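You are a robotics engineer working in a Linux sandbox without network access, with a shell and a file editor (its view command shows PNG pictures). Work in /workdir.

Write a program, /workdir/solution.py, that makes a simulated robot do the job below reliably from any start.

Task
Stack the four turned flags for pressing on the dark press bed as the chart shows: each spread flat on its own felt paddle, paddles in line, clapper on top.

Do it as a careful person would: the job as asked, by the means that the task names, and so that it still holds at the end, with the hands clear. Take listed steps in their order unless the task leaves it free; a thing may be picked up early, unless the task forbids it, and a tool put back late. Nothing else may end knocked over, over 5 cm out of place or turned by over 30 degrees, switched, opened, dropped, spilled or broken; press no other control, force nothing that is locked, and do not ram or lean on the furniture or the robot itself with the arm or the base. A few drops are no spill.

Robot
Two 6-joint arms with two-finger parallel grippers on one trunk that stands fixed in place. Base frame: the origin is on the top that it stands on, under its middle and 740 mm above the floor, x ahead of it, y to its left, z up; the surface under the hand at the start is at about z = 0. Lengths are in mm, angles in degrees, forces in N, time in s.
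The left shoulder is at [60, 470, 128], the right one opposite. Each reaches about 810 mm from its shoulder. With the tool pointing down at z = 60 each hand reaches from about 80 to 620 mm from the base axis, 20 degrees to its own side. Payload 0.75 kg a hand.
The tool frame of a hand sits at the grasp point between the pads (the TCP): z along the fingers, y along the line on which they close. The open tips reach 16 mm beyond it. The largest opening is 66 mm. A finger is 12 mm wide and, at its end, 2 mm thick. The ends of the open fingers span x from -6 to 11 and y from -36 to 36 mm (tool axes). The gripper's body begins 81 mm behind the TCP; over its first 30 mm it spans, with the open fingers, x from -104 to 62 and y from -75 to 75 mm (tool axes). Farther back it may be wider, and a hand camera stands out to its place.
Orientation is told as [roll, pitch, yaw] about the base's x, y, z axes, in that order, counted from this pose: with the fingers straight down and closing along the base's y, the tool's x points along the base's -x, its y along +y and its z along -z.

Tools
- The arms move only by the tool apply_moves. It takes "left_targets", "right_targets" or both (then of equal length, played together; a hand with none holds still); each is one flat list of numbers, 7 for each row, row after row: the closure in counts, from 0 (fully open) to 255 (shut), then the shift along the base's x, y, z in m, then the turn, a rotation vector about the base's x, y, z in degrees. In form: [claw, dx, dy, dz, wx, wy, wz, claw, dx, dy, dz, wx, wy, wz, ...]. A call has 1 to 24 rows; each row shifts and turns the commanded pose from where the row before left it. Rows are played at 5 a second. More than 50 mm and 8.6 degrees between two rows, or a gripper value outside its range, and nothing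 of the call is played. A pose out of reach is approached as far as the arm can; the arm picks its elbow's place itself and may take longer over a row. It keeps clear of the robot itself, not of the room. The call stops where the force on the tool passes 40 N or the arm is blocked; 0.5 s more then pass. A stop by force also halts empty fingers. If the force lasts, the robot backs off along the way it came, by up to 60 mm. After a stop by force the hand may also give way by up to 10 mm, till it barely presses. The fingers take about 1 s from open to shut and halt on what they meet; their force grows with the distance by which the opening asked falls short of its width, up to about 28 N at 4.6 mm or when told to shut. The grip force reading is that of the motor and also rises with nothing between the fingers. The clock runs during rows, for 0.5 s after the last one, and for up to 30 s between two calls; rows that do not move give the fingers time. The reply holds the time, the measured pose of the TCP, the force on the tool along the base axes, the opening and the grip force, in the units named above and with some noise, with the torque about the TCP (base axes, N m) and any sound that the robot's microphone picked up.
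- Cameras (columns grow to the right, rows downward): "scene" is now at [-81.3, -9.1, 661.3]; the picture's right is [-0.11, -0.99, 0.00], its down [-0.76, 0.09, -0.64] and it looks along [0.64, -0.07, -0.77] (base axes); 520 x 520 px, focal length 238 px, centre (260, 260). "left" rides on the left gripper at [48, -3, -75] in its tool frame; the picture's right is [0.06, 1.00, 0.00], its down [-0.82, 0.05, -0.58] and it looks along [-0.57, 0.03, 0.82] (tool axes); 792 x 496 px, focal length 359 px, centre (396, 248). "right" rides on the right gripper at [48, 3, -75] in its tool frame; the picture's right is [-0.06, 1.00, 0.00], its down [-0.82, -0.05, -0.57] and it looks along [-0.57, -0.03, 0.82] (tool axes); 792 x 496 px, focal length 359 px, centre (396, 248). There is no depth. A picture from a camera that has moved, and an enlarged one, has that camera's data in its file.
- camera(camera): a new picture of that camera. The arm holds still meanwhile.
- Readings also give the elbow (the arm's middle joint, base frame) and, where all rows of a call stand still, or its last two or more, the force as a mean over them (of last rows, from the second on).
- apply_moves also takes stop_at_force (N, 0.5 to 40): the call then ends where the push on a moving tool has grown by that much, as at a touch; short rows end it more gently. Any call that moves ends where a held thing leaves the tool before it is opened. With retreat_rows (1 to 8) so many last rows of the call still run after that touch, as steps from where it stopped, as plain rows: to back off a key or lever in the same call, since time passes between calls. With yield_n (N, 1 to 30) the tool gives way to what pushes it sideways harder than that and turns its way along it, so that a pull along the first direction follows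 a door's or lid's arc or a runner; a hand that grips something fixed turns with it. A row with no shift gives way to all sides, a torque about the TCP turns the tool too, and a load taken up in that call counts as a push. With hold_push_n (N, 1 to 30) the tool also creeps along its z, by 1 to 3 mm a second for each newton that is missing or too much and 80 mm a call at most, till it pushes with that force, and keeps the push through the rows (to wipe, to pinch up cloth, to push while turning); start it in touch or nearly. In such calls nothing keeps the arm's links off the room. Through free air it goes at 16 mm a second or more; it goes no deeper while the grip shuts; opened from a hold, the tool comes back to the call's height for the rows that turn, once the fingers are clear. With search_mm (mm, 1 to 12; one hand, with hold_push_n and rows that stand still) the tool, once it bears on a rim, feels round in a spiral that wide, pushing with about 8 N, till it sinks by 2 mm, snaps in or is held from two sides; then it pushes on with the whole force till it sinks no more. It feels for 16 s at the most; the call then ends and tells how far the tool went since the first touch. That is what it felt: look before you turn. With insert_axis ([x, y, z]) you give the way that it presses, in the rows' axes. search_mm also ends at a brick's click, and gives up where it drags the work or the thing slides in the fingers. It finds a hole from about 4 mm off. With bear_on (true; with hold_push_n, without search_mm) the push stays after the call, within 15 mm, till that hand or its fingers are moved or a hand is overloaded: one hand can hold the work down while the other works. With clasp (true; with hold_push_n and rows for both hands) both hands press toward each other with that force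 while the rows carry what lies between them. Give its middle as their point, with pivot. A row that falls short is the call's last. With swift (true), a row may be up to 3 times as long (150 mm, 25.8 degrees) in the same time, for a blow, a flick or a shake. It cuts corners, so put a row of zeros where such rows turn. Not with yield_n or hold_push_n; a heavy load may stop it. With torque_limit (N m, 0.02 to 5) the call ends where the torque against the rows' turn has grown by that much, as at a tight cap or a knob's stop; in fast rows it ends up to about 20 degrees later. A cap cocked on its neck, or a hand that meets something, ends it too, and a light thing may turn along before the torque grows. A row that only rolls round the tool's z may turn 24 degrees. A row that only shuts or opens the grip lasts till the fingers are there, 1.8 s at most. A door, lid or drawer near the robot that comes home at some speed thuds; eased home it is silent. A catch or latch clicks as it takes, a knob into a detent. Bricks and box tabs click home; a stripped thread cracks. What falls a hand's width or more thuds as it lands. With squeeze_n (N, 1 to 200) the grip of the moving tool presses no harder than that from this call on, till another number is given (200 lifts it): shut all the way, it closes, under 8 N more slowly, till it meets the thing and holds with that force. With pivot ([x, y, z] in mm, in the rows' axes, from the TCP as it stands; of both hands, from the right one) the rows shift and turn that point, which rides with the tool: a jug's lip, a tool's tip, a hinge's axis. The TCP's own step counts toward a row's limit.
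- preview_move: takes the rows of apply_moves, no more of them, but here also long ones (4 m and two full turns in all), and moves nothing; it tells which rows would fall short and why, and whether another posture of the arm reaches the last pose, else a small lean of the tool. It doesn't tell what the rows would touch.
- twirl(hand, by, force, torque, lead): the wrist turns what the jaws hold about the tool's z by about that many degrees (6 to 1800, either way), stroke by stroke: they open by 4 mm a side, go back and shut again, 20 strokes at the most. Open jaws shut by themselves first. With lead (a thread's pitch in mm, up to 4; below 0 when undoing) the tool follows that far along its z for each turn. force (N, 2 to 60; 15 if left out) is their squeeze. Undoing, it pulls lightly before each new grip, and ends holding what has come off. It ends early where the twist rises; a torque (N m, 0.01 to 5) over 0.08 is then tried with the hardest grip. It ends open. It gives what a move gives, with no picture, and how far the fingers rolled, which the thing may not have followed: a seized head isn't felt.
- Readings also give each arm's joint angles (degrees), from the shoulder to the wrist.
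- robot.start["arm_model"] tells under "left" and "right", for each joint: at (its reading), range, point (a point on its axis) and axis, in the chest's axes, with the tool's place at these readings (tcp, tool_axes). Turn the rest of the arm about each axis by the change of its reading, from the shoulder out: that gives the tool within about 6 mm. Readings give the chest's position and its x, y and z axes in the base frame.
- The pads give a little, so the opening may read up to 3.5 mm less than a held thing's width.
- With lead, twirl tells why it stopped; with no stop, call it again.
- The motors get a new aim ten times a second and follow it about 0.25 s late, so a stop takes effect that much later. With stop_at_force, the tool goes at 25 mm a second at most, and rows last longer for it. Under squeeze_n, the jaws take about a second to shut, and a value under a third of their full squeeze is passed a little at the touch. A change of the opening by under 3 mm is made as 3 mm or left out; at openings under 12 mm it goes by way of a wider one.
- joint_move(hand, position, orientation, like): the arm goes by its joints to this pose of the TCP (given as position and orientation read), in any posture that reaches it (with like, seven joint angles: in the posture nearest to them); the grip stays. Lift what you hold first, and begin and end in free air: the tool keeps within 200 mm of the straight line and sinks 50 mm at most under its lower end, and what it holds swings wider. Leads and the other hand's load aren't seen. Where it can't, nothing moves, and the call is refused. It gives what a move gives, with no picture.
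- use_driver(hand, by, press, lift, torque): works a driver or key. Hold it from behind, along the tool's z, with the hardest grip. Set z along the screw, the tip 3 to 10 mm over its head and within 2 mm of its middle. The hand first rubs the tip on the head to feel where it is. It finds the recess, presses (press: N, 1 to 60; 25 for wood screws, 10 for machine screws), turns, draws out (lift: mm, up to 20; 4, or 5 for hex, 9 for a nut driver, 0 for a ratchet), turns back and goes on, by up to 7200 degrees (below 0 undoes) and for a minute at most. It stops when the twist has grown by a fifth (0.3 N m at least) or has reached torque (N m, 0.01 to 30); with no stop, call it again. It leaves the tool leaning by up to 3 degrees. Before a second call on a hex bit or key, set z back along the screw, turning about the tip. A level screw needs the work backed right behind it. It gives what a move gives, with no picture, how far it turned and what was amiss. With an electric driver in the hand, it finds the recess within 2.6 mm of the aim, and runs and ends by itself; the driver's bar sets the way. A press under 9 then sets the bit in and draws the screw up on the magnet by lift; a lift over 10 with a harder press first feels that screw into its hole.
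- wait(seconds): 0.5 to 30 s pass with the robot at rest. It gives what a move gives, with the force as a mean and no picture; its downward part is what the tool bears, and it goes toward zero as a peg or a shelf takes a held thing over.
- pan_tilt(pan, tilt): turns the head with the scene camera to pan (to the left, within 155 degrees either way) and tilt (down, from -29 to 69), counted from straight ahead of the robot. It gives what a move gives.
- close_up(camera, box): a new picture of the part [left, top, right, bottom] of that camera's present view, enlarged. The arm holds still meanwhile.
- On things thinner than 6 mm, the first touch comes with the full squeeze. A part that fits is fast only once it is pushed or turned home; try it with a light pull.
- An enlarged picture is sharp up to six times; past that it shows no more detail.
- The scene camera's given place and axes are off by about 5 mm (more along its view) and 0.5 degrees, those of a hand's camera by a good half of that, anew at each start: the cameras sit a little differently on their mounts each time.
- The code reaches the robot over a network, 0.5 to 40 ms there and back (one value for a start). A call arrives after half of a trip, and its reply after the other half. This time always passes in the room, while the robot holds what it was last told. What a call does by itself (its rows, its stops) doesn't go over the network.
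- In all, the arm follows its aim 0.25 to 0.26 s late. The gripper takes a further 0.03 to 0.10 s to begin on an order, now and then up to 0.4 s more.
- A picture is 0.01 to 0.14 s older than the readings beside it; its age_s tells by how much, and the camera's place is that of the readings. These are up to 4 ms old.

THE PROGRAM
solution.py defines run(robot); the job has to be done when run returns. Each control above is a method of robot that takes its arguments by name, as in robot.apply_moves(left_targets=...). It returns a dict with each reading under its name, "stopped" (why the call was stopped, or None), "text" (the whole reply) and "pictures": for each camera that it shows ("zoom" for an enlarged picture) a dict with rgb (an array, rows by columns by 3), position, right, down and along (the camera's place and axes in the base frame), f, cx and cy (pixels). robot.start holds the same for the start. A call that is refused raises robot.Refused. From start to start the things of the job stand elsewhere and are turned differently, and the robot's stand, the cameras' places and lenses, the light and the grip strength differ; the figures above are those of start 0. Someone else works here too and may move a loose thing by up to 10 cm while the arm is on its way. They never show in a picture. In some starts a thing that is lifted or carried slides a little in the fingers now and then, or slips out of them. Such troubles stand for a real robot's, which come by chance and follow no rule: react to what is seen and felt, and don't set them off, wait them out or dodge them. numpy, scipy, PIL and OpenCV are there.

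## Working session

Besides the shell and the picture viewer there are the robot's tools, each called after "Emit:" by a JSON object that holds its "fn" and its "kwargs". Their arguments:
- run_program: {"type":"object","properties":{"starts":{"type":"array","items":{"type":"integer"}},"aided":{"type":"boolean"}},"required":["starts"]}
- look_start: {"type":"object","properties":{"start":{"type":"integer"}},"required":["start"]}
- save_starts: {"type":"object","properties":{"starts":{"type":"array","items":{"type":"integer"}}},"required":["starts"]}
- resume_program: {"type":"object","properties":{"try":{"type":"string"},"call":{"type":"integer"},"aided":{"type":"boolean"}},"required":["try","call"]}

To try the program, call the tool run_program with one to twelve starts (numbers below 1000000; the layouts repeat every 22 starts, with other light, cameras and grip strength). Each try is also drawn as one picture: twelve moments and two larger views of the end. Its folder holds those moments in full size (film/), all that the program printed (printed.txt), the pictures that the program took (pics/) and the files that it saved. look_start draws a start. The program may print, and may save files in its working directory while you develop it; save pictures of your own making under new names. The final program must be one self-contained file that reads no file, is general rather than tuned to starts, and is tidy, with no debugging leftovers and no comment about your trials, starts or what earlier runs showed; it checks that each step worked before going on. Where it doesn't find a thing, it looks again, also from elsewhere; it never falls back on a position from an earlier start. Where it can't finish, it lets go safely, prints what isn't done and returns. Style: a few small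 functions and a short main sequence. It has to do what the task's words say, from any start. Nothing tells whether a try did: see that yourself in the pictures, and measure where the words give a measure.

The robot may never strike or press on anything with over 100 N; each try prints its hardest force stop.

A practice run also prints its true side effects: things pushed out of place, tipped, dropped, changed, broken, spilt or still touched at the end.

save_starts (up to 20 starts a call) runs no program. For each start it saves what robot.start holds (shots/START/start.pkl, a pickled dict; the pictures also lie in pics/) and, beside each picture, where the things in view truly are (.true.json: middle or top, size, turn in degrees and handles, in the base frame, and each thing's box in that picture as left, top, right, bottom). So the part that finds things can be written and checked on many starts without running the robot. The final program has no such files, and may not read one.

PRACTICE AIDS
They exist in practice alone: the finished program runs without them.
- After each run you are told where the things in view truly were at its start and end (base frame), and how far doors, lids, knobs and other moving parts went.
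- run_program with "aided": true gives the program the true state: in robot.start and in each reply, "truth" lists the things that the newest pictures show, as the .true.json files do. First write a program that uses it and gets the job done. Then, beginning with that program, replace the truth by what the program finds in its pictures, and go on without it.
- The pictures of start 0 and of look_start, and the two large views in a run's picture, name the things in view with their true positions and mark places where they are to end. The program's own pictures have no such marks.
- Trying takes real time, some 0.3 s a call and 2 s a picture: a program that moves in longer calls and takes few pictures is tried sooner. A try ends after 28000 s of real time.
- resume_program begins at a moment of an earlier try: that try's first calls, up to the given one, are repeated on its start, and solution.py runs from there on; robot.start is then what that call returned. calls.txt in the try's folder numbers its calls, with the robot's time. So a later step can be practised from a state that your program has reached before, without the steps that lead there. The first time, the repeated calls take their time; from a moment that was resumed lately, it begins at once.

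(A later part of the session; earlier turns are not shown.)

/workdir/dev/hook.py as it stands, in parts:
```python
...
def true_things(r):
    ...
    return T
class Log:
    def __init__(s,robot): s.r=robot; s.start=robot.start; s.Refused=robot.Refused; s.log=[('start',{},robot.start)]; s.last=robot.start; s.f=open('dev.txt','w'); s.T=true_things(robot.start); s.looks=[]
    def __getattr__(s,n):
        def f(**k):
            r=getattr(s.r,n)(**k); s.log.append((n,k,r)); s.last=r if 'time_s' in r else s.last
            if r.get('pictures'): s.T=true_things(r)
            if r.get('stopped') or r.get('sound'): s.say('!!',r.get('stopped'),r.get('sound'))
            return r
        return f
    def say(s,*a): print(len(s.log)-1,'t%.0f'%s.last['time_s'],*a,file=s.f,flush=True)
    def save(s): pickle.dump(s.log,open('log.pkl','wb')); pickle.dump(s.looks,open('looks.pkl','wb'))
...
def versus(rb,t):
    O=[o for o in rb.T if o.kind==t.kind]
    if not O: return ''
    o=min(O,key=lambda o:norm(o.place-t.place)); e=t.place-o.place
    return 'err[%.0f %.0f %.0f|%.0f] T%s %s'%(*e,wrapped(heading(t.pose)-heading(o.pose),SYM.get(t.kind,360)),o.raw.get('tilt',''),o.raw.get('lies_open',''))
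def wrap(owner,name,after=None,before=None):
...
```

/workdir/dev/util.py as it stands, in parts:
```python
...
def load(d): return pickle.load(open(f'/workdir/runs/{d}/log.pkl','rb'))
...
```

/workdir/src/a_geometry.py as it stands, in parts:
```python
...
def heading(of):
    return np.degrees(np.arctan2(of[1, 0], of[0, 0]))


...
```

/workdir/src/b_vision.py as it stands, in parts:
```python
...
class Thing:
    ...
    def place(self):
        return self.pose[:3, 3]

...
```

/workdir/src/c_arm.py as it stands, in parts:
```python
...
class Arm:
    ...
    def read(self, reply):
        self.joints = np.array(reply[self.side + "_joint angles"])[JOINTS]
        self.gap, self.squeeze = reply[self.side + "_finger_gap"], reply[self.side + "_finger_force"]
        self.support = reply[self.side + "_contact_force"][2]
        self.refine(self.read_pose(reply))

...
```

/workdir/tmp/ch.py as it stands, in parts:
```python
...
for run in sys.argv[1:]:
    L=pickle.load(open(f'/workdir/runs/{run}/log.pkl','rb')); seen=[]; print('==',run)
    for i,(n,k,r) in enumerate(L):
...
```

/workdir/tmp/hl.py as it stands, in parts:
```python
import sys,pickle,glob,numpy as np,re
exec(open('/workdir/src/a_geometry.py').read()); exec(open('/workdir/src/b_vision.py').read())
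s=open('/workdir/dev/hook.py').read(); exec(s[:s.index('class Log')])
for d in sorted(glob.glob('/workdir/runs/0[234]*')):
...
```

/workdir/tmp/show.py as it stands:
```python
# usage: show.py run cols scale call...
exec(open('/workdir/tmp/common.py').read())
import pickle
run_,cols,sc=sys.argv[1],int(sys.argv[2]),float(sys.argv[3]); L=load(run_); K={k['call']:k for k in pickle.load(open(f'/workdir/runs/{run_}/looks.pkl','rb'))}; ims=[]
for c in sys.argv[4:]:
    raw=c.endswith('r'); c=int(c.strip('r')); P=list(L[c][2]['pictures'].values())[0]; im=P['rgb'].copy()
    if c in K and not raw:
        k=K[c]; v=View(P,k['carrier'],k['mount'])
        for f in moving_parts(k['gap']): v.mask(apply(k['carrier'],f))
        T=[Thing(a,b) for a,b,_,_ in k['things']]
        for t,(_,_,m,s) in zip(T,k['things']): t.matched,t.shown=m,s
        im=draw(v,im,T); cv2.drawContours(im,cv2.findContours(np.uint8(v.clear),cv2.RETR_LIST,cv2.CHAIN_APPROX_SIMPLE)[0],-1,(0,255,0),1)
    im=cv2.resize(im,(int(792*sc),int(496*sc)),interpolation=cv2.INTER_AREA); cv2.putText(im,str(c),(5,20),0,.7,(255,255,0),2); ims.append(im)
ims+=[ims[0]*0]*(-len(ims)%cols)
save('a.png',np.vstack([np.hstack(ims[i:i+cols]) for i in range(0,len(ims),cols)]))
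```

```bash
cd /workdir && grep -v "step\|grip change\|seated" runs/050_start49/dev.txt | awk '$1>=60' | cut -c1-190 | grep -v "xx move_\|xx add_" | grep -A60 "DONE deer" | head -75
```

```text
104 t161 DONE deer 2
104 t161 move_rigid left paddle (304 195 12|-0 t0.0) grip (-82 0 19|0 t0.0) to (282 0 12|0 t0.0)
105 t166     move r (340 -450 290|0 t0.0) n1 [ 0.7  0.2 -3.7  0.2  0.4 -0.5] F [ 0.  0. -5.]
106 t169     move l (223 196 106|-0 t0.0) n1 [ 0.  -0.5 -1.9  0.4  0.2  0. ] F [-3.  6. -1.]
107 t169   look l [ 2.  -0.3 -0.9  1.2 -2.2 -4.6] 252/270 paddle 161/180 (305 195 11|-1 t0.6) err[0 -0 -1|-1] T0 
108 t170     move l (222 196 56|-1 t0.0) n1 [ 0.2  0.4 -2.6  0.2  0.2  0.4] F [ 0. -1.  4.]
109 t170   look l [-0.6  0.2  0.5 -0.1 -0.1 -0.1] 161/171 paddle 153/172 (305 195 12|-1 t0.6) err[-0 -0 -0|-1] T0 
111 t173     move l (223 196 31|-1 t0.0) n1 [-0.4  0.5  0.2 -0.   0.  -0. ] F [ 0. -1.  5.]
112 t174   hold gap 29.1
113 t175     move l (224 196 71|-0 t0.1) n1 [ 0.7 -0.1  1.6 -0.1 -0.  -0. ] F [ 1.  0. -7.]
114 t175   look l [-0.2  0.  -0.5 -0.   0.   0. ] 112/114 paddle 27/27 (305 195 52|-0 t0.2) err[0 0 1|-0] T0 
115 t178     move l (200 -0 70|-0 t0.3) n1 [-1.7 -0.9  2.   0.   0.3 -0.2] F [-3. 11. -2.]
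116 t178   look l [-2.3  0.3  0.  -0.   0.1  0.1] 126/128 paddle 27/27 (284 2 52|0 t0.2) err[2 0 2|-1] T0 
117 t179     move l (200 -0 43|-0 t0.2) n1 [ 0.7 -0.1  0.4 -0.1 -0.2  0.1] F [ 1. -2.  3.]
118 t179   look l [-0.8  0.1 -0.   0.  -0.1  0. ] 105/107 paddle 27/27 (281 0 26|-0 t0.2) err[-0 0 2|-0] T0 
119 t180     move l (200 -0 38|-0 t0.3) n1 [ 0.6  0.1 -0.  -0.3 -0.3  0.2] F [ 1. -2.  2.]
125 t186     press (201 -1 30|0 t0.4) gap 29.1 F [0.0, -1.4, 2.2]
127 t188     move l (200 2 90|-0 t0.5) n1 [ 0.3  0.3 -2.9 -0.4 -0.3  0. ] F [ 0.  1. -6.]
129 t189   look l [ 0.2  0.5 -0.3  0.1 -0.1  0.1] 254/257 paddle 156/175 (283 0 12|0 t0.4) err[0 -0 -0|-1] T0 
130 t193     move l (340 450 290|0 t0.0) n1 [-0.8  0.6 -9.1  0.5  0.6 -0.4] F [-7.  0. -8.]
133 t193 move_rigid right paddle (283 0 12|0 t0.0) grip (-82 0 19|0 t0.0) to (320 -276 49|-1 t0.0)
134 t198     move r (201 -0 106|0 t0.0) n1 [ 0.1  0.6  1.  -0.3 -0.3  0.2] F [ -2. -10.  -2.]
135 t198   look r [ 0.4  3.7 -0.2 -0.4  0.4  0.2] 276/292 paddle 154/176 (283 -1 12|1 t0.5) err[-0 -1 0|-0] T0 
136 t199     move r (201 -2 56|1 t0.0) n1 [-1.   0.3 -0.7  0.3 -0.2  0.1] F [0. 1. 3.]
137 t199   look r [-0.3  0.2 -0.1  0.1 -0.1  0.1] 159/161 paddle 143/163 (283 -1 12|1 t0.8) err[-0 -1 0|-0] T0 
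139 t201     move r (201 -2 31|1 t0.0) n1 [-0.9  0.1  0.1  0.2 -0.  -0.3] F [1. 1. 4.]
140 t202   hold gap 29.1
141 t204     move r (202 -2 95|1 t0.3) n1 [ 0.7  0.6  8.3  0.6 -0.3  0.2] F [ 0.  1. -6.]
142 t204   look r [-0.5  1.  -1.4  0.1 -0.1  0. ] 145/151 paddle 23/25 (283 -2 69|1 t0.7) err[0 -1 2|-0] T1 
143 t208     move r (238 -275 95|-1 t0.1) n1 [-0.1 -1.9 -5.8 -1.   0.5 -0.2] F [ 4.  6. -1.]
144 t208   look r [-1.4 -2.3 -1.8 -0.2 -0.2  0. ] 157/174 paddle 23/25 (320 -273 83|-0 t1.1) err[0 1 -1|-0] T1 
146 t210     move r (238 -275 81|-1 t0.1) n2 [ 0.   0.8 -0.4  0.1 -0.1 -0. ] F [-0. -2.  3.]
147 t210   look r [-0.4 -0.6 -1.  -0.1 -0.1  0.1] 147/162 paddle 23/25 (320 -276 63|-0 t0.1) err[-1 -1 -2|-0] T1 
148 t211     move r (238 -275 76|-1 t0.1) n1 [-0.4  0.  -0.5 -0.2  0.3 -0. ] F [-1.  0.  3.]
155 t217     press (238 -274 63|-1 t0.4) gap 29.1 F [0.8, -1.0, 3.3]
157 t219     move r (238 -275 122|-1 t0.2) n1 [-0.6 -1.6 -3.9 -0.3  0.2  0.1] F [ 0.  1. -5.]
159 t220   look r [-0.5  0.3  0.4  0.3 -0.4 -0.1] 238/288 paddle 131/172 (328 -267 53|3 t8.0) err[-1 -3 -2|0] T9 
159 t220 pat_down
160 t222     move r (343 -252 154|3 t8.0) n1 [ 0.9  0.4 -0.1  0.2 -0.  -0.1] F [-6. -4. -2.]
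161 t222   look r [ 0.7  2.7 -0.7 -0.1 -0.1 -0.2] 186/201 paddle 100/110 (328 -265 52|3 t8.8) err[-1 -1 -3|-0] T9 
162 t223     move r (343 -256 103|3 t8.8) n1 [-0.  -0.3 -1.3  0.   0.  -0.1] F [-1.  0.  2.]
163 t223   look r [ 0.1 -0.8  0.4  0.  -0.1  0.1] 169/179 paddle 79/79 (328 -265 53|3 t8.9) err[-1 -1 -2|-0] T9 
165 t225     move r (343 -260 90|3 t8.9) n1 [-0.1 -0.6 -0.5  0.3 -0.2 -0. ] F [1. 1. 3.]
172 t231     press (342 -260 78|3 t8.8) gap 29.9 F [-0.5, -0.9, 2.2]
173 t234     press (342 -260 78|3 t8.8) gap 29.9 F [-0.1, 0.1, 6.9]
174 t235     move r (341 -251 137|3 t8.8) n1 [-0.9  0.3 -0.7 -0.2 -0.1  0.2] F [ 2.  1. -6.]
176 t236   look r [-0.3  1.3  0.4 -0.1 -0.1  0.1] 180/195 paddle 90/109 (328 -265 48|3 t0.9) err[-2 1 -1|-0] T1 
176 t236 move_rigid right paddle (328 -265 49|3 t0.0) grip (-82 0 19|0 t0.0) to (320 -276 49|-1 t0.0)
177 t238     move r (246 -269 143|3 t0.0) n1 [-0.9  1.6 -3.  -0.2  0.3 -0. ] F [5. 5. 2.]
178 t238   look r [-1.   0.5  2.1 -0.1  0.   0.2] 264/299 paddle 128/180 (328 -265 49|3 t0.7) err[-2 1 0|-0] T1 
179 t239     move r (246 -269 93|3 t0.0) n1 [ 0.8 -1.  -1.2  0.1  0.   0.1] F [0. 1. 3.]
180 t239   look r [-0.8 -0.2  0.  -0.1  0.   0.1] 202/220 paddle 101/169 (330 -266 53|1 t5.8) err[-0 0 4|-2] T1 
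182 t242     move r (246 -268 64|1 t5.8) n1 [ 0.2 -0.4 -0.9  0.  -0.2 -0. ] F [ 1.  0. 14.]
183 t243   hold gap 29.1
184 t244     move r (247 -267 93|1 t6.2) n1 [ 0.4  0.5  1.4 -0.1  0.1  0.1] F [ 1.  2. -6.]
185 t244   look r [-0.8 -0.5 -0.8  0.1 -0.1  0.1] 164/184 paddle 11/20 (330 -265 74|2 t2.3) err[-2 -1 -1|-1] T1 
186 t245     move r (238 -275 102|-1 t4.1) n1 [-0.4 -0.1  0.3 -0.3  0.5 -0.2] F [-0.  2. -5.]
187 t245   look r [-0.3  0.1 -0.   0.1  0.   0. ] 177/197 paddle 11/20 (321 -275 82|-0 t0.6) err[-3 -0 -2|-1] T2 
188 t246     move r (239 -267 83|-2 t4.1) n1 [ 1.  -0.6 -0.4  0.  -0.3  0.2] F [ 1. -0.  3.]
189 t246   look r [-0.3 -0.3  0.2  0.  -0.   0. ] 155/171 paddle 21/22 (323 -268 64|-1 t1.4) err[-1 -0 -1|-1] T2 
190 t247     move r (236 -266 76|-2 t5.2) n1 [-0.6  0.1 -0.5  0.3 -0.2 -0.1] F [ 1. -1.  4.]
```

```bash
cd /workdir && grep -v "step\|grip change\|seated" runs/050_start49/dev.txt | awk '$1>=191' | cut -c1-200 | grep -v "xx move_\|xx add_\|    move" | head -48; grep "RES deer\|length" runs/050_start49/dev.txt | uniq | head -5
```

```text
194 t251     press (235 -266 66|-3 t5.3) gap 29.1 F [-1.9, -1.9, 4.9]
198 t254   look r [-2.   1.9 -0.9 -0.1 -0.   0.5] 184/233 paddle 127/165 (313 -276 60|-1 t6.6) err[-4 2 2|-0] T7 
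198 t254 move_rigid right paddle (313 -276 60|-1 t6.6) grip (-82 0 19|0 t0.0) to (321 -269 49|-1 t0.0)
200 t255   look r [-1.5 -0.7  0.9  0.2 -0.2  0.2] 240/300 paddle 144/180 (312 -276 62|-1 t7.1) err[-5 2 4|0] T7 
202 t257   look r [-0.9 -0.4 -0.8 -0.1 -0.1  0.2] 154/206 paddle 145/164 (311 -276 62|-1 t8.4) err[-6 2 4|0] T7 
205 t260   hold gap 29.1
207 t261   look r [-0.3  0.  -0.5 -0.   0.   0.1] 121/186 paddle 22/22 (309 -279 79|-1 t3.6) err[-6 2 3|1] T2 
209 t262   look r [-0.6 -0.5 -0.6 -0.1 -0.   0.2] 126/195 paddle 22/22 (319 -271 82|-2 t3.9) err[-6 2 -0|1] T6 
213 t265   look r [-0.2 -0.4 -0.2  0.  -0.   0.1] 110/176 paddle 21/21 (322 -268 64|-1 t0.9) err[-7 2 1|1] T1 
216 t268     press (238 -266 72|-1 t7.5) gap 29.1 F [0.4, -0.7, 3.2]
220 t272   look r [-0.8  0.5 -0.4  0.1 -0.1 -0.2] 164/268 paddle 48/177 (321 -269 49|-1 t0.0) err[-20 12 9|-9] T3 
220 t272   xx locate the paddle is not where it was
225 t276 survey stack 2 boa(344 29 0|-1 t0.0) bed(270 -180 12|-0 t0.0) pad(278 -166 36|-1 t0.0) dee(297 -174 47|0 t0.0) pad(305 326 12|-0 t0.0) pad(370 -299 12|3 t6.4) cla(450 56 12|169 t0.0) for(249 
225 t276 slide right paddle (370 -299 12|3 t6.4) grip (0 0 27|60 t0.0) to (440 -318 12|3 t6.4)
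227 t308   look r [ 1.5 -3.7  2.2  0.2 -0.3 -0.8] 154/268 paddle 10/75 (370 -299 12|3 t6.4) err[29 -19 -28|-5] T3 
227 t308   xx locate the paddle is not where it was
227 t308   xx slide the paddle is not where it was
232 t313 survey stack 2 boa(344 29 0|-1 t0.0) bed(334 -299 12|-9 t0.0) pad(344 -287 36|-10 t0.0) dee(362 -298 47|-9 t0.0) pad(304 326 12|-0 t0.0) pad(305 -137 12|-0 t0.0) cla(448 56 12|169 t0.0) hol(2
232 t313 move_rigid right paddle (305 -137 12|-0 t0.0) grip (-82 0 19|0 t0.0) to (344 -287 49|-10 t0.0)
234 t346   look r [ 4.8  1.8 -3.6 -0.   0.8 -0.1] 182/303 paddle 159/180 (304 -138 11|-0 t0.5) err[-4 -1 -1|-0] T0 
236 t347   look r [ 0.8  0.   0.   0.1  0.1 -0. ] 104/189 paddle 145/164 (305 -138 11|-1 t0.3) err[-3 -1 -1|-1] T0 
239 t351   hold gap 29.1
241 t352   look r [ 1.8 -1.4  1.7 -0.1  0.1  0.3] 92/162 paddle 23/24 (304 -137 75|-0 t0.3) err[-4 -1 1|-0] T0 
243 t355   xx look the right hand's picture doesn't show things where they were
243 t355   xx check_load the right hand's picture doesn't show things where they were
245 t364   xx look the right hand's picture doesn't show things where they were
245 t364   xx check_load the right hand's picture doesn't show things where they were
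256 t381     press (264 -272 56|-10 t0.4) gap 29.1 F [-1.1, -0.5, 3.7]
264 t387 survey stack 2 boa(344 29 0|-1 t0.0) bed(327 -417 10|20 t1.1) pad(330 -402 34|20 t1.1) dee(351 -402 45|22 t1.1) pad(306 324 12|-0 t0.0) pad(353 -292 20|-8 t13.7) cla(451 55 12|169 t0.0) for(2
264 t387 slide right paddle (353 -292 20|-8 t13.7) grip (0 0 27|0 t0.0) to (248 -231 20|-8 t13.7)
266 t420   look r [ 5.9 -3.8 -8.8  0.5 -0.1  0.4] 65/195 paddle 113/113 (353 -291 24|-9 t13.9) err[5 -7 -4|1] T14 
268 t421   look r [ 0.5 -0.1  0.2  0.  -0.2  0.1] 50/154 paddle 95/95 (353 -292 24|-9 t14.5) err[6 -7 -4|1] T14 
274 t427     press (351 -285 53|-9 t14.2) gap 43.9 F [-0.4, 3.1, 9.4]
279 t435   look r [-5.2  6.4  4.9 -0.4  0.2 -0.3] 141/246 paddle 35/109 (248 -231 20|-8 t13.7) err[-68 20 -3|-2] T10 
279 t435 move_rigid right paddle (316 -252 25|-5 t9.1) grip (-82 0 19|0 t0.0) to (330 -402 47|20 t1.1)
281 t437   look r [-0.5 -0.5  0.1 -0.   0.   0.2] 160/257 paddle 159/180 (316 -253 25|-5 t9.8) err[-0 -2 2|1] T10 
283 t438   look r [ 0.1 -0.1  0.2 -0.  -0.   0.2] 119/208 paddle 140/163 (316 -252 25|-5 t9.9) err[0 -2 2|1] T10 
286 t442   hold gap 29.1
287 t444 !! stopped in row 4 (right hand): the held thing left the tool; the commanded pose is now the measured one None
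287 t444   xx follow the right arm was stopped: stopped in row 4 (right hand): the held thing left the tool; the commanded pose is now the measured one
287 t444   xx move the right arm was stopped: stopped in row 4 (right hand): the held thing left the tool; the commanded pose is now the measured one
294 t450 survey stack 2 boa(344 29 0|-1 t0.0) bed(326 -418 10|20 t2.6) pad(330 -402 34|20 t1.1) dee(351 -402 45|22 t1.1) pad(306 324 12|-0 t0.0) pad(317 -263 19|-4 t10.6) cla(451 54 12|169 t0.0) for(2
294 t450 move_rigid right paddle (317 -263 19|-4 t10.6) grip (-82 0 19|0 t0.0) to (330 -402 47|20 t1.1)
296 t483   look r [-0.8 -1.1 -0.7  0.  -0.1  0.2] 170/263 paddle 151/172 (314 -260 25|-3 t10.3) err[-0 -2 1|1] T10 
298 t484   look r [-0.2 -0.1  0.2 -0.   0.1  0. ] 144/224 paddle 141/164 (313 -259 25|-3 t10.4) err[-1 -2 1|1] T10 
301 t488   hold gap 29.1
303 t489   look r [-0.   0.2  0.   0.  -0.   0. ] 68/136 paddle 21/21 (313 -258 75|-3 t10.4) err[-1 -2 3|0] T10 
305 t491   look r [-6.7  2.  -1.   0.   0.3 -0.6] 63/183 paddle 23/24 (330 -402 75|20 t1.0) err[-2 0 0|0] T2 
90 t149   RES deer [[50, -38, 12], [55, 34, 13], [-34, 3, 13]] 0.97 62/66
90 t149   length deer 85
92 t150   RES deer [[50, -38, 12], [55, 34, 13], [-34, 3, 13]] 0.97 64/66
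94 t151   RES deer [[50, -38, 12], [55, 34, 13], [-34, 3, 13]] 0.97 51/59
104 t161   RES deer [[54, -39, 12], [56, 35, 14], [-41, -1, 13]] 1.0 64/66
```

```bash
cd /workdir && python3 tmp/show.py 050_start49 3 0.55 147 159 176 189 && echo ok
```

```text
ok
```

View /workdir/tmp/a.png

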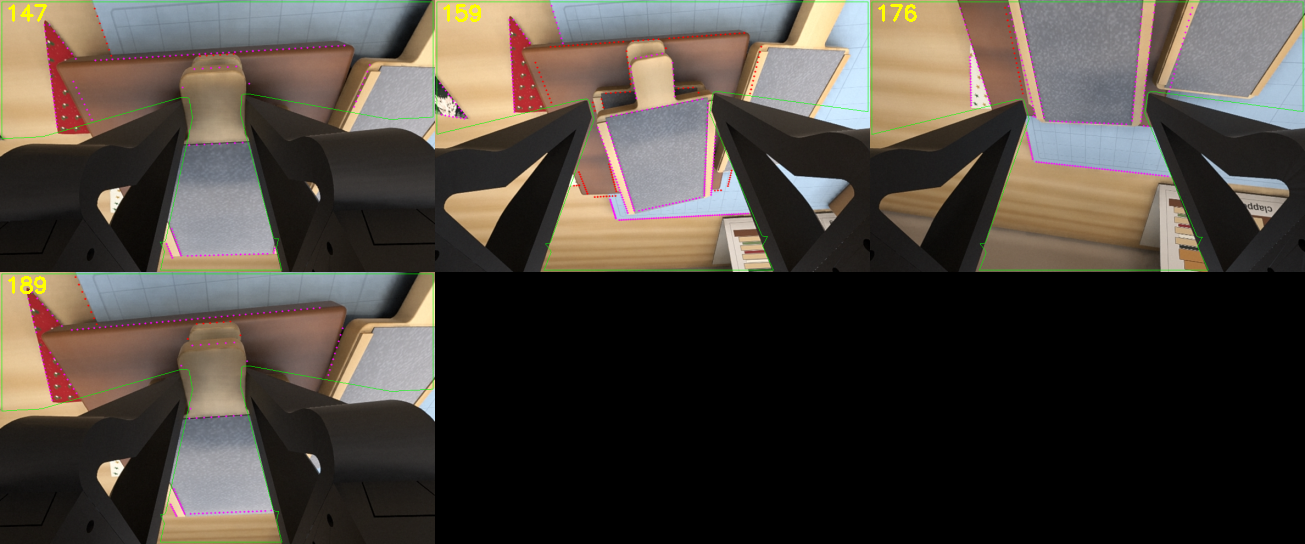

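```bash
cd /workdir && cat > tmp/tt.py <<'EOF'
# true poses over a run, printed when they change: tt.py run a b kinds
import sys,pickle,numpy as np
exec(open('/workdir/src/a_geometry.py').read()); exec(open('/workdir/src/b_vision.py').read())
s=open('/workdir/dev/hook.py').read(); exec(s[:s.index('class Log')])
run,a,b=sys.argv[1],int(sys.argv[2]),int(sys.argv[3]); kinds=sys.argv[4].split(',')
L=pickle.load(open(f'/workdir/runs/{run}/log.pkl','rb')); t=0; seen=set()
for i,(n,k,r) in enumerate(L[:b]):
    t=r.get('time_s',t)
    if i<a or not r.get('pictures'): continue
    S=['%s(%.0f %.0f %.0f|%.0f %s)'%(x.kind[:3],*x.place,heading(x.pose),x.raw.get('tilt',x.raw.get('lies_open'))) for x in true_things(r) if x.kind in kinds and (x.kind!='paddle' or x.place[1]<-150)]
    new=[x for x in S if x not in seen]; seen|=set(S)
    if new: print(i,round(t),*new)
EOF
python3 tmp/tt.py 050_start49 0 266 bed,paddle,holly,star,deer | cut -c1-170; grep "!!\|xx" runs/050_start49/dev.txt | head -3 | cut -c1-150
```

```text
0 0 dee(387 -505 0|0 1.0) hol(259 -396 -0|-3 1.0) sta(388 -394 -0|0 1.0) bed(311 -313 11|-87 1)
19 44 bed(315 -283 11|-90 1)
51 104 pad(320 -286 103|0 1)
54 107 pad(323 -278 52|0 0)
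69 120 pad(323 -274 35|0 1)
82 137 dee(402 -507 105|-1 0.53)
84 140 dee(284 -277 106|-1 0.53)
90 149 dee(347 -274 47|-3 0.97)
104 161 dee(346 -276 47|-1 1.0)
129 189 bed(315 -284 11|-90 1)
144 208 pad(320 -274 84|0 1)
147 210 pad(321 -275 65|0 1)
159 220 pad(329 -264 55|3 9) dee(354 -269 50|5 1.0)
176 236 pad(330 -266 49|3 1) dee(354 -268 47|3 1.0)
185 244 pad(325 -271 35|-2 1) pad(332 -264 75|3 1) dee(358 -267 63|-1 0.97)
187 245 pad(324 -275 84|1 2) dee(351 -276 67|-6 0.95)
189 246 pad(324 -268 65|0 2) dee(351 -271 47|-7 0.92)
198 254 pad(324 -280 44|-2 6) pad(317 -277 58|-1 7) dee(352 -282 46|-13 0.75) bed(320 -292 20|-95 5)
207 261 pad(326 -289 51|9 9) pad(315 -282 76|-2 2) dee(352 -287 54|-10 0.67) bed(325 -301 22|-100 6)
209 262 pad(335 -282 52|8 7) pad(325 -273 82|-3 6) dee(360 -282 53|-7 0.67) bed(332 -297 23|-100 6)
213 265 pad(340 -280 42|10 5) pad(329 -270 63|-2 1) dee(364 -282 43|-7 0.67) bed(335 -297 18|-100 4)
220 272 pad(341 -280 40|8 3) pad(332 -270 73|-2 11) dee(364 -282 40|-8 0.63) bed(335 -296 16|-99 3)
241 352 pad(342 -282 41|7 3) pad(333 -271 73|-3 12) dee(364 -283 40|-8 0.66) bed(335 -297 16|-99 3)
243 355 pad(347 -285 77|-10 0) pad(337 -413 34|2 3) pad(329 -404 65|-6 12) dee(366 -413 33|-37 0.63) bed(330 -412 9|-158 3)
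245 364 pad(348 -285 105|-10 0) pad(335 -417 33|1 3) pad(328 -407 63|-7 12) dee(364 -417 31|-38 0.6) bed(328 -415 8|-160 3)
262 387 pad(348 -284 28|-10 14) pad(335 -416 35|0 1) pad(328 -406 64|-8 11) dee(364 -417 33|-36 0.58) bed(328 -416 9|-160 2)
31 t67 !! stopped in row 7 (right hand): the held thing left the tool; the commanded pose is now the measured one None
31 t67   xx follow the right arm was stopped: stopped in row 7 (right hand): the held thing left the tool; the commanded pose is now the measured one
31 t67   xx move the right arm was stopped: stopped in row 7 (right hand): the held thing left the tool; the commanded pose is now the measured one
```

```bash
cd /workdir && grep -v "step\|grip change\|seated" runs/050_start46/dev.txt | cut -c1-170 | grep -v "xx move_\|xx add_" | grep -A44 "DONE paddle 5" | grep -v "survey" | head -50
```

```text
165 t203 DONE paddle 5
165 t203 move_flag right star (385 -385 -0|1 t0.0) grip (10 0 16|90 t0.0) to (344 -268 73|-41 t0.0)
167 t209     move r (395 -385 120|91 t0.0) n2 [-0.3 -1.6 -2.   0.1  0.  -0.2] F [-9. -2. -2.]
168 t210     move r (395 -385 91|91 t0.0) n1 [-0.1  0.8 -2.  -0.2  0.2 -0.1] F [1. 1. 4.]
169 t210   look r [ 2.  -2.3  0.6 -0.1 -0.1 -0.1] 378/407 star 63/67 (385 -385 -0|1 t0.0) err[-3 9 0|1] T 1.0
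170 t212     move r (395 -385 41|91 t0.0) n1 [-0.2  0.6 -1.7 -0.1  0.1  0.2] F [2. 0. 3.]
171 t212   look r [ 1.5 -0.6  1.1 -0.1 -0.  -0.1] 234/253 star 59/61 (385 -385 -0|1 t0.0) err[-3 9 0|1] T 1.0
173 t214     move r (395 -385 27|91 t0.0) n1 [-0.9 -0.5  0.1  0.  -0.2  0.1] F [3. 0. 3.]
176 t217     press (395 -384 21|91 t0.3) gap 30.1 F [-3.2, 1.2, 7.9]
177 t220     press (395 -384 21|91 t0.3) gap 7.9 F [-0.1, 1.2, 9.9]
177 t220   hold gap 7.9
178 t223     move r (395 -384 178|91 t0.3) n1 [ 1.5  0.1  0.9 -0.2  0.2 -0.3] F [-1. -0. -5.]
179 t223   look r [ 1.6 -0.1 -1.5 -0.2  0.  -0.1] 278/310 star 59/61 (386 -386 156|1 t0.3) err[-18 9 25|1] T 0.55
180 t226     move r (302 -229 178|49 t0.3) n1 [ 1.8  1.2 -1.   0.2 -0.2 -0.2] F [-6. -6. -2.]
181 t226   look r [ 0.4 -1.1 -1.1  0.2  0.1  0.1] 317/342 star 59/61 (292 -225 158|-40 t0.2) err[-16 18 23|1] T 0.51
182 t229     move r (357 -277 114|49 t0.3) n1 [-2.2  0.2 -0.1 -0.1  0.2  0.1] F [1. 1. 4.]
185 t233     move r (352 -273 163|50 t0.4) n1 [-0.1 -0.4  0.2  0.  -0.1  0.3] F [-1.  0. -5.]
187 t234   look r [ 1.2  0.7 -0.5  0.1  0.1 -0.2] 482/515 star 53/66 (360 -277 73|-37 t0.0) err[-1 8 -1|2] T 0.97
187 t234   RES star [[53, -35, 26], [55, 37, 26], [-32, 0, 26]] 0.97 53/66
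187 t234 move_flag right star (360 -277 73|-37 t0.0) grip (10 0 16|90 t0.0) to (344 -267 73|-41 t0.0)
188 t235     move r (368 -283 164|53 t0.0) n1 [ 1.3  0.  -1.8  0.1 -0.1  0.2] F [-7. -4. -4.]
189 t235   look r [ 0.7  0.5  0.2  0.1 -0.  -0.2] 494/522 star 53/66 (360 -278 73|-38 t0.0) err[0 7 -1|2] T 0.97
189 t235   RES star [[53, -35, 26], [55, 37, 26], [-32, 0, 26]] 0.97 53/66
190 t236     move r (368 -284 114|52 t0.0) n1 [ 0.5 -0.3 -1.3 -0.2 -0.2  0. ] F [1. 0. 4.]
191 t236   look r [ 1.7 -1.3  0.5  0.  -0.1  0.1] 383/422 star 54/58 (357 -272 73|-37 t0.0) err[-3 13 -1|2] T 0.97
191 t236   RES star [[53, -35, 26], [55, 37, 26], [-32, 0, 26]] 0.97 54/58
193 t239     move r (365 -278 100|53 t0.0) n1 [-0.2  0.2  1.3  0.2  0.2 -0.3] F [1. 0. 4.]
197 t242     press (365 -277 93|53 t0.3) gap 29.9 F [-0.5, -1.2, 5.9]
198 t245     press (366 -277 92|52 t0.5) gap 2.5 F [1.2, -0.3, 7.9]
198 t245   hold gap 2.5
199 t247     move r (366 -277 177|52 t0.5) n1 [-0.2 -0.8 -0.3  0.  -0.2 -0. ] F [ 0. -0. -5.]
200 t247   look r [-0.  -1.5 -1.7 -0.  -0.  -0. ] 269/294 star 54/58 (358 -272 157|-37 t0.2) err[-5 17 -5|8] T 0.53
201 t249     move r (303 -230 177|49 t0.5) n1 [-2.5 -0.1 -1.1 -0.   0.2 -0.1] F [7. 5. 2.]
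202 t249   look r [-0.5 -1.   1.2 -0.  -0.1  0.2] 300/330 star 54/58 (297 -225 159|-41 t0.2) err[-5 15 -5|8] T 0.55
203 t252     move r (357 -277 112|49 t0.5) n1 [ 1.4 -1.3 -1.   0.1  0.1  0. ] F [-0.  1.  4.]
206 t256     move r (352 -273 162|49 t0.6) n1 [ 0.5 -0.   0.7  0.2 -0.2 -0.1] F [-0. -0. -5.]
208 t257   look r [ 1.3 -0.2 -0.4 -0.1  0.  -0. ] 477/516 star 35/66 (343 -267 73|-40 t0.0) err[-12 12 -2|1] T 0.79
208 t257   xx locate the star is not where it was
209 t260     move r (353 -273 222|49 t0.4) n1 [ 0.3 -1.5  1.4  0.  -0.1 -0.1] F [-0.  0. -5.]
210 t262     move r (340 -450 290|0 t0.0) n1 [ 1.5 -0.7 -1.5 -0.3  0.3 -0.2] F [ 1.  0. -6.]
213 t262 move_flag right star (353 -282 73|70 t0.0) grip (10 0 16|90 t0.0) to (343 -266 73|-40 t0.0)
215 t283     move r (356 -273 164|160 t0.0) n2 [-1.2  3.7 -1.4 -0.2  0.   0.5] F [-8. -5. -3.]
216 t283   look r [ 4.7 -0.1  0.4 -0.3 -0.2 -0.2] 501/524 star 40/66 (349 -277 73|76 t0.0) err[-7 2 -1|117] T 0.79
216 t283   RES star [[49, -32, 13], [47, 34, 13], [-31, 2, 14]] 0.79 40/66
```

```bash
cd /workdir && cat > tmp/gl.py <<'EOF'
import sys,glob,re,numpy as np
for d in sorted(sum([glob.glob(f'/workdir/runs/{p}*') for p in sys.argv[1:]],[])):
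    out=[]; cur=None
    for l in open(d+'/dev.txt'):
        w=l.split()
        if len(w)<4: continue
        if w[2]=='move_flag': cur=[w[4][0],'P' if float(w[7].split('|')[0])>20 else '','?','?']
        elif w[2]=='smooth': cur=[w[3][0],'S','','']; skip=2
        elif cur and w[2]=='press': cur[3]='%.0f'%float(w[-1][:-1])
        elif cur and w[2]=='hold': cur[2]=w[4]
        elif cur and w[2]=='RES' and cur[2]!='?':
            if cur[1]=='S' and skip: skip-=1; continue
            C=np.array(eval(l[l.index('[['):l.index(']]')+2]),float); m=(C[0]+C[1])/2
            out.append('%s%s g%s F%s %.0f(%.0f)'%(*cur,np.linalg.norm(m-C[2]),m[0])); cur=None
    print(d[15:].replace('_start',':'),' | '.join(out))
EOF
python3 tmp/gl.py 041 050; for s in 44 45 48 51; do grep END runs/050_start$s/dev.txt | cut -c1-150; done
```

```text
41:17 d g2.0 F8 95(46) | h g1.7 F11 98(51) | s g3.5 F9 94(45) | f g3.2 F9 89(42)
41:19 d g2.6 F9 93(42) | h g1.8 F9 97(50) | s g2.4 F12 88(47) | f g1.9 F10 92(46)
41:3 d g7.8 F9 94(48) | h g2.6 F8 88(52) | s g2.0 F8 94(46) | f g6.2 F10 90(42) | fP g3.0 F9 89(46)
41:6 d g3.8 F8 94(48) | dS g F3 97(53) | h g2.2 F7 95(46) | s g1.6 F7 94(40) | sP g2.0 F7 97(48) | f g7.7 F7 94(51)
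50:44 d g6.5 F7 93(47) | h g2.9 F8 87(46) | s g2.3 F7 93(49) | f g2.5 F7 84(42) | fS g F5 89(38)
50:45 d g2.5 F9 85(44) | dP g8.2 F9 90(54) | h g8.2 F10 83(39) | hS g F5 97(42) | s g2.9 F9 86(44) | f g2.8 F12 85(41) | fS g F6 94(46)
50:46 d g2.3 F10 86(45) | dS g F5 94(44) | h g3.1 F10 96(47) | s g7.9 F10 86(54) | sP g3.1 F7 39(12)
50:48 d g6.2 F9 93(48) | h g6.5 F6 94(50) | s g2.3 F8 92(48) | f g6.8 F12 94(50)
50:49 d g7.5 F8 87(52) | dS g F2 96(55)
50:51 d g8.2 F9 83(39) | dS g F1 98(40) | h g8.2 F11 83(42) | hS g F4 96(42) | s g7.8 F9 95(50) | f g8.0 F7 85(42) | fS g F2 96(41)
338 t418 END p[ 0 -1 13  0] p[-1 -1 26  0] p[-2  1 39  1] c[  -3    1   53 -179] deer? holly? star? forest?
569 t741 END p[-2  6 13  3] p[-2  5 26  3] p[-5  5 40  4] c[-7  4 54  2] deer? holly? star? forest?
322 t408 END p[ 0  2 13  2] p[ 0  3 26  2] p[-2  1 39  2] c[-5  2 53  2] deer? holly? star? forest?
375 t458 END p[ 0  1 13  1] p[ 0  0 26  0] p[-1  0 39  0] c[-3  2 53  0] deer? holly? star? forest?
```

```bash
cd /workdir && ls dev; cat dev/e17.py | head -70; cat tmp/var.py | head -30
```

```text
base.py
e1.py
e10.py
e11.py
e12.py
e13.py
e14.py
e15.py
e16.py
e17.py
e18.py
e2.py
e3.py
e4.py
e5.py
e6.py
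e7.py
e8.py
e9.py
hook.py
kin.py
log.py
util.py
vis0.py
VARS=[(25,3),(25,10),(30,10),(25,6)]
def spread_out(arm,goal):
    h=LOG.v[1]; arm.move(goal@pose(6,z=20)@arm.grip,8,within=2.5)
    if h<8: arm.move(goal@pose(1.5,z=h+5)@arm.grip,4,within=1.5)
    arm.follow(raised(goal,h)@arm.grip,4)
_mf=move_flag
def move_flag(cell,arm,flag,grip,goal):
    global PINCH
    LOG.v=VARS[(CHART_ORDER.index(flag.kind)+int(LOG.start['right_position'][0]*10))%4]; LOG.say('VAR','%d_%d'%LOG.v,flag.kind); PINCH=LOG.v[0]
    try: _mf(cell,arm,flag,grip,goal)
    finally: PINCH=30
exec(open('/workdir/tmp/fl.py').read().split("if __name__")[0])
out=[]
for r,c,kind,rep,k,a,b in cases(sys.argv[1:]):
    V=[l.split() for l in open(f'/workdir/runs/{r}/dev.txt') if ' VAR ' in l and int(l.split()[0])<c and l.split()[-1]==kind]
    out.append('v%s %s %d %s n%d laid %.0fx%.0f top %.0f o%.2f base %.0f y %.0f -> %.0fx%.0f o%.2f'%(V[-1][3] if V else '-',r[1:].replace('start',''),c,kind[:2],len(V),a['len'],a['w'],a['top'],a['open'],a['C'][:2,0].mean(),a['C'][:,1].mean(),b['len'],b['w'],b['open']))
print(*sorted(out),sep='\n')
```

```bash
cd /workdir && python3 tmp/var.py 036 037 038 039 040 2>&1 | awk '{k=$1; s[k]=s[k]" "$7">"$(NF-1)"("$NF")"} END{for(k in s) print k, s[k]}' | sed 's/x[0-9]*//g; s/(o1.00)//g' | sort; for e in 14 15 16; do echo "-- e$e"; head -c 900 dev/e$e.py; done
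```

```text
v-  94>100 86>89 83>87(o0.96) 78>75(o0.76) 93>99 88>97 92>98 85>96 92>98 93>98 93>99 90>98 97>98 86>97 93>93 84>96 88>93 53>60 86>93 88>99 93>99 92>98 92>99 93>98
v0  88>98 82>84(o0.88) 88>96 96>98 90>82 97>100
v1  95>98 85>89 97>99 97>99 96>96 90>97
v2  97>99 98>99 96>98 84>94 89>97
v3  98>100 97>98 98>99 95>98 95>101 89>98
-- e14
_so=spread_out
def spread_out(arm,goal):
    v=(CHART_ORDER.index(arm.load.kind)+int(LOG.start['right_position'][0]*10))%4; LOG.say('VAR',v,arm.load.kind)
    if v==0: return _so(arm,goal)
    arm.move(goal@pose(6,z=20)@arm.grip,8,within=2.5); hand=goal@arm.grip
    if v==3:
        arm.move(raised(hand,11),8,within=1.5); arm.fingers(13)
    f,o={1:(2.5,32),2:(5,38),3:(4,38)}[v]
    arm.touch_down(hand,f); arm.opening=o; arm.press(f,5,squeeze_n=200)
-- e15
VARS='abcd'
def spread_out(arm,goal):
    v=LOG.v; arm.move(goal@pose(6,z=20)@arm.grip,8,within=2.5); hand=goal@arm.grip
    if v=='a':
        arm.move(raised(hand,11),8,within=1.5); arm.fingers(13); arm.touch_down(hand,2); arm.opening=38; arm.press(2,5,squeeze_n=200)
    if v=='b':
        arm.move(raised(hand,8),4,within=1.5); arm.fingers(13); arm.move(raised(hand,3),4,within=1.5); arm.follow(raised(hand,-2),4); arm.fingers(38)
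    if v=='c':
        arm.move(raised(hand,8),4,within=1.5); arm.fingers(20); arm.touch_down(hand,2); arm.fingers(40)
    if v=='d':
        arm.move(raised(hand,8),4,within=1.5); arm.follow(raised(hand,2),4); arm.follow(raised(hand,-2),4); arm.fingers(36)
    LOG.fz=arm.support; LOG.dz=(arm.pose-hand)[2,3]
def state(name,goal):
    O=[t for t in LOG.T if t.kind==name]
    if not O: return None
    C=np.array(O[0].raw['own_corners'][:3]); return norm((C[:2].me-- e16
VARS=[(30,10),(30,18),(22,3),(22,10),(18,6),(26,6)]
def spread_out(arm,goal):
    h=LOG.v[1]; arm.move(goal@pose(6,z=max(20,h+8))@arm.grip,8,within=2.5)
    if h<8: arm.move(goal@pose(1.5,z=h+5)@arm.grip,4,within=1.5)
    arm.follow(raised(goal,h)@arm.grip,4); LOG.fz=arm.gap; arm.opening=30; arm.play([np.zeros(6)],squeeze_n=200)
def state(name,goal):
    O=[t for t in LOG.T if t.kind==name]
    if not O: return None
    C=np.array(O[0].raw['own_corners'][:3]); return norm((C[:2].mean(0)-C[2])[:2]),norm((C[0]-C[1])[:2]),O[0].raw['top_z']-goal[2,3],O[0].raw['lies_open']
def _run(robot):
    global PINCH
    cell=Cell(robot); cell.survey(); arm=cell.right; n=int(robot.start['right_position'][0]*10)
    flags=[f for f in cell.loose if f.kind in PRINTS and best_way(cell,arm,f,f.pose,[f.pose])]; home={f:f.pose for f in flags}
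    for rnd in range(6):
        n+=1
        for f in list(flags):
```

```bash
cd /workdir && f() { grep -v "step\|grip change\|seated\|    move" runs/$1/dev.txt | grep -v "xx move_\|xx add_" | grep -B$3 -A$4 -m$5 "$2" | cut -c1-${6:-150}; echo; }; f 050_start45 "xx locate" 7 4 2; f 050_start48 "xx take" 3 0 1; f 050_start51 "no hand" 3 3 1 330; grep -B4 -A2 "no hand" runs/050_start51/dev.txt | cut -c1-330
```

```text
78 t121   RES deer [[47, -33, 19], [42, 38, 15], [-40, 4, 13]] 0.92 41/60
85 t129     press (373 -229 66|-37 t0.2) gap 29.8 F [-2.4, -3.0, 7.0]
86 t133     press (374 -228 66|-37 t0.7) gap 2.3 F [-1.5, -2.4, 8.1]
86 t133   hold gap 2.3
88 t134   look r [-0.1 -0.6  0.1  0.1  0.   0.1] 234/244 deer 41/60 (379 -222 127|-127 t0.5) err[11 9 8|-119] T 0.71
90 t140   look r [ 0.3 -6.8 -0.6  0.  -0.1  0.1] 236/247 deer 41/60 (308 -214 132|-14 t0.1) err[-14 10 8|-121] T 0.72
96 t148   look r [-0.7  1.8 -0.4  0.   0.1 -0.2] 458/497 deer 35/66 (371 -230 47|-13 t0.0) err[-5 4 -2|-115] T 0.85
96 t148   xx locate the deer is not where it was
101 t155 survey stack 1 boa(350 106 0|0 t0.0) bed(350 -224 12|-14 t0.0) pad(358 -225 36|-14 t0.0) pad(310 274 12|1 t0.0) pad(310 144 12|0 t0.0) pad(28
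103 t172   look r [-0.1 -0.3  0.4 -0.2 -0.2  0.3] 485/587
103 t172 move_flag right deer (360 -196 47|-34 t0.1) grip (10 0 16|90 t0.0) to (370 -228 47|-14 t0.0)
105 t177   look r [-2.6  1.6 -0.9 -0.2 -0.2 -0.2] 317/327 deer 41/66 (363 -198 47|-35 t0.0) err[-12 36 -1|-136] T 0.85
--
107 t179   RES deer [[40, 33, 14], [-22, 5, 17], [43, -53, 12]] 0.85 38/60
113 t186     press (376 -207 66|50 t0.3) gap 29.9 F [1.2, 2.2, 9.3]
114 t190     press (379 -209 66|50 t0.5) gap 2.0 F [3.1, 0.7, 9.6]
114 t190   hold gap 2.0
116 t191   look r [-1.7  0.1 -0.1 -0.2 -0.1 -0.1] 149/159 deer 38/60 (366 -198 125|-40 t0.6) err[-5 24 14|-114] T 0.56
118 t193   look r [-0.8 -1.2  0.   0.2 -0.1  0.1] 217/235 deer 38/60 (307 -214 131|-14 t0.2) err[-15 18 15|-115] T 0.54
125 t203   look r [-1.2  1.7 -0.2 -0.1 -0.  -0.1] 447/471 deer 25/66 (371 -230 47|-14 t0.0) err[-19 20 -2|-115] T 0.93
125 t203   xx locate the deer is not where it was
130 t209 survey stack 1 boa(350 106 0|0 t0.0) bed(351 -225 12|-14 t0.0) pad(358 -226 36|-14 t0.0) pad(310 274 12|1 t0.0) pad(310 144 12|0 t0.0) pad(28
132 t226   look r [-1.1  0.3  0.1 -0.1 -0.3  0.4] 490/584
132 t226 move_flag right deer (385 -209 47|76 t0.0) grip (10 0 16|90 t0.0) to (371 -229 47|-14 t0.0)
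134 t231   look r [ 1.1  1.9  0.4  0.  -0.2  0.2] 311/329 deer 23/66 (385 -209 47|76 t0.0) err[-6 41 -2|-25] T 0.93

117 t171 move_rigid left paddle (306 206 12|-0 t0.0) grip (-82 0 19|0 t0.0) to (282 20 12|0 t0.0)
120 t180   look l [-6.8  3.9  1.6 -1.   1.4  2.5] 300/308 paddle 156/175 (306 205 12|0 t0.5) err[-3 3 0|0] T0 
122 t181   look l [-0.4 -0.4  0.6 -0.  -0.   0. ] 176/184 paddle 149/168 (306 205 11|0 t0.6) err[-13 5 -1|0] T0 
125 t185   xx take_hold the fingers didn't get hold of the paddle


1 t4     move l (340 450 290|0 t0.0) n1 [  2.3  -2.1 -11.1   1.1   0.7   0.1] F [-6. -0. -7.]
2 t5     move r (340 -450 290|0 t0.0) n1 [ 1.4 -0.4 -5.9 -0.2  0.6 -0.1] F [9. 0. 6.]
7 t6 survey stack 0 boa(339 62 0|0 t0.0) bed(376 -268 12|17 t0.0) pad(298 96 12|0 t0.0) pad(256 412 12|-175 t0.0) pad(192 225 12|-175 t0.0) pad(218 -37 5|179 t4.6) cla(443 111 12|112 t0.0) dee(382 -510 -0|-1 t0.0) hol(257 -400 -0|-3 t0.0) sta(395 -394 -0|-111 t0.0) for(249 -523 -0|-18 t0.0)
7 t6   xx add_layer no hand can get at the paddle
10 t6 survey stack 0 boa(339 62 0|0 t0.0) bed(377 -268 12|17 t0.0) pad(298 96 12|1 t0.0) pad(256 412 12|-175 t0.0) pad(215 -37 12|179 t4.2) pad(192 225 12|-175 t0.0) cla(443 111 12|112 t0.0) dee(383 -510 -0|-1 t0.0) hol(258 -401 -0|-3 t0.1) sta(386 -401 -0|-0 t0.0) for(249 -523 -0|-18 t0.1)
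10 t6 move_rigid right paddle (215 -37 12|179 t4.2) grip (-82 0 19|0 t0.0) to (385 -266 36|17 t0.0)
```

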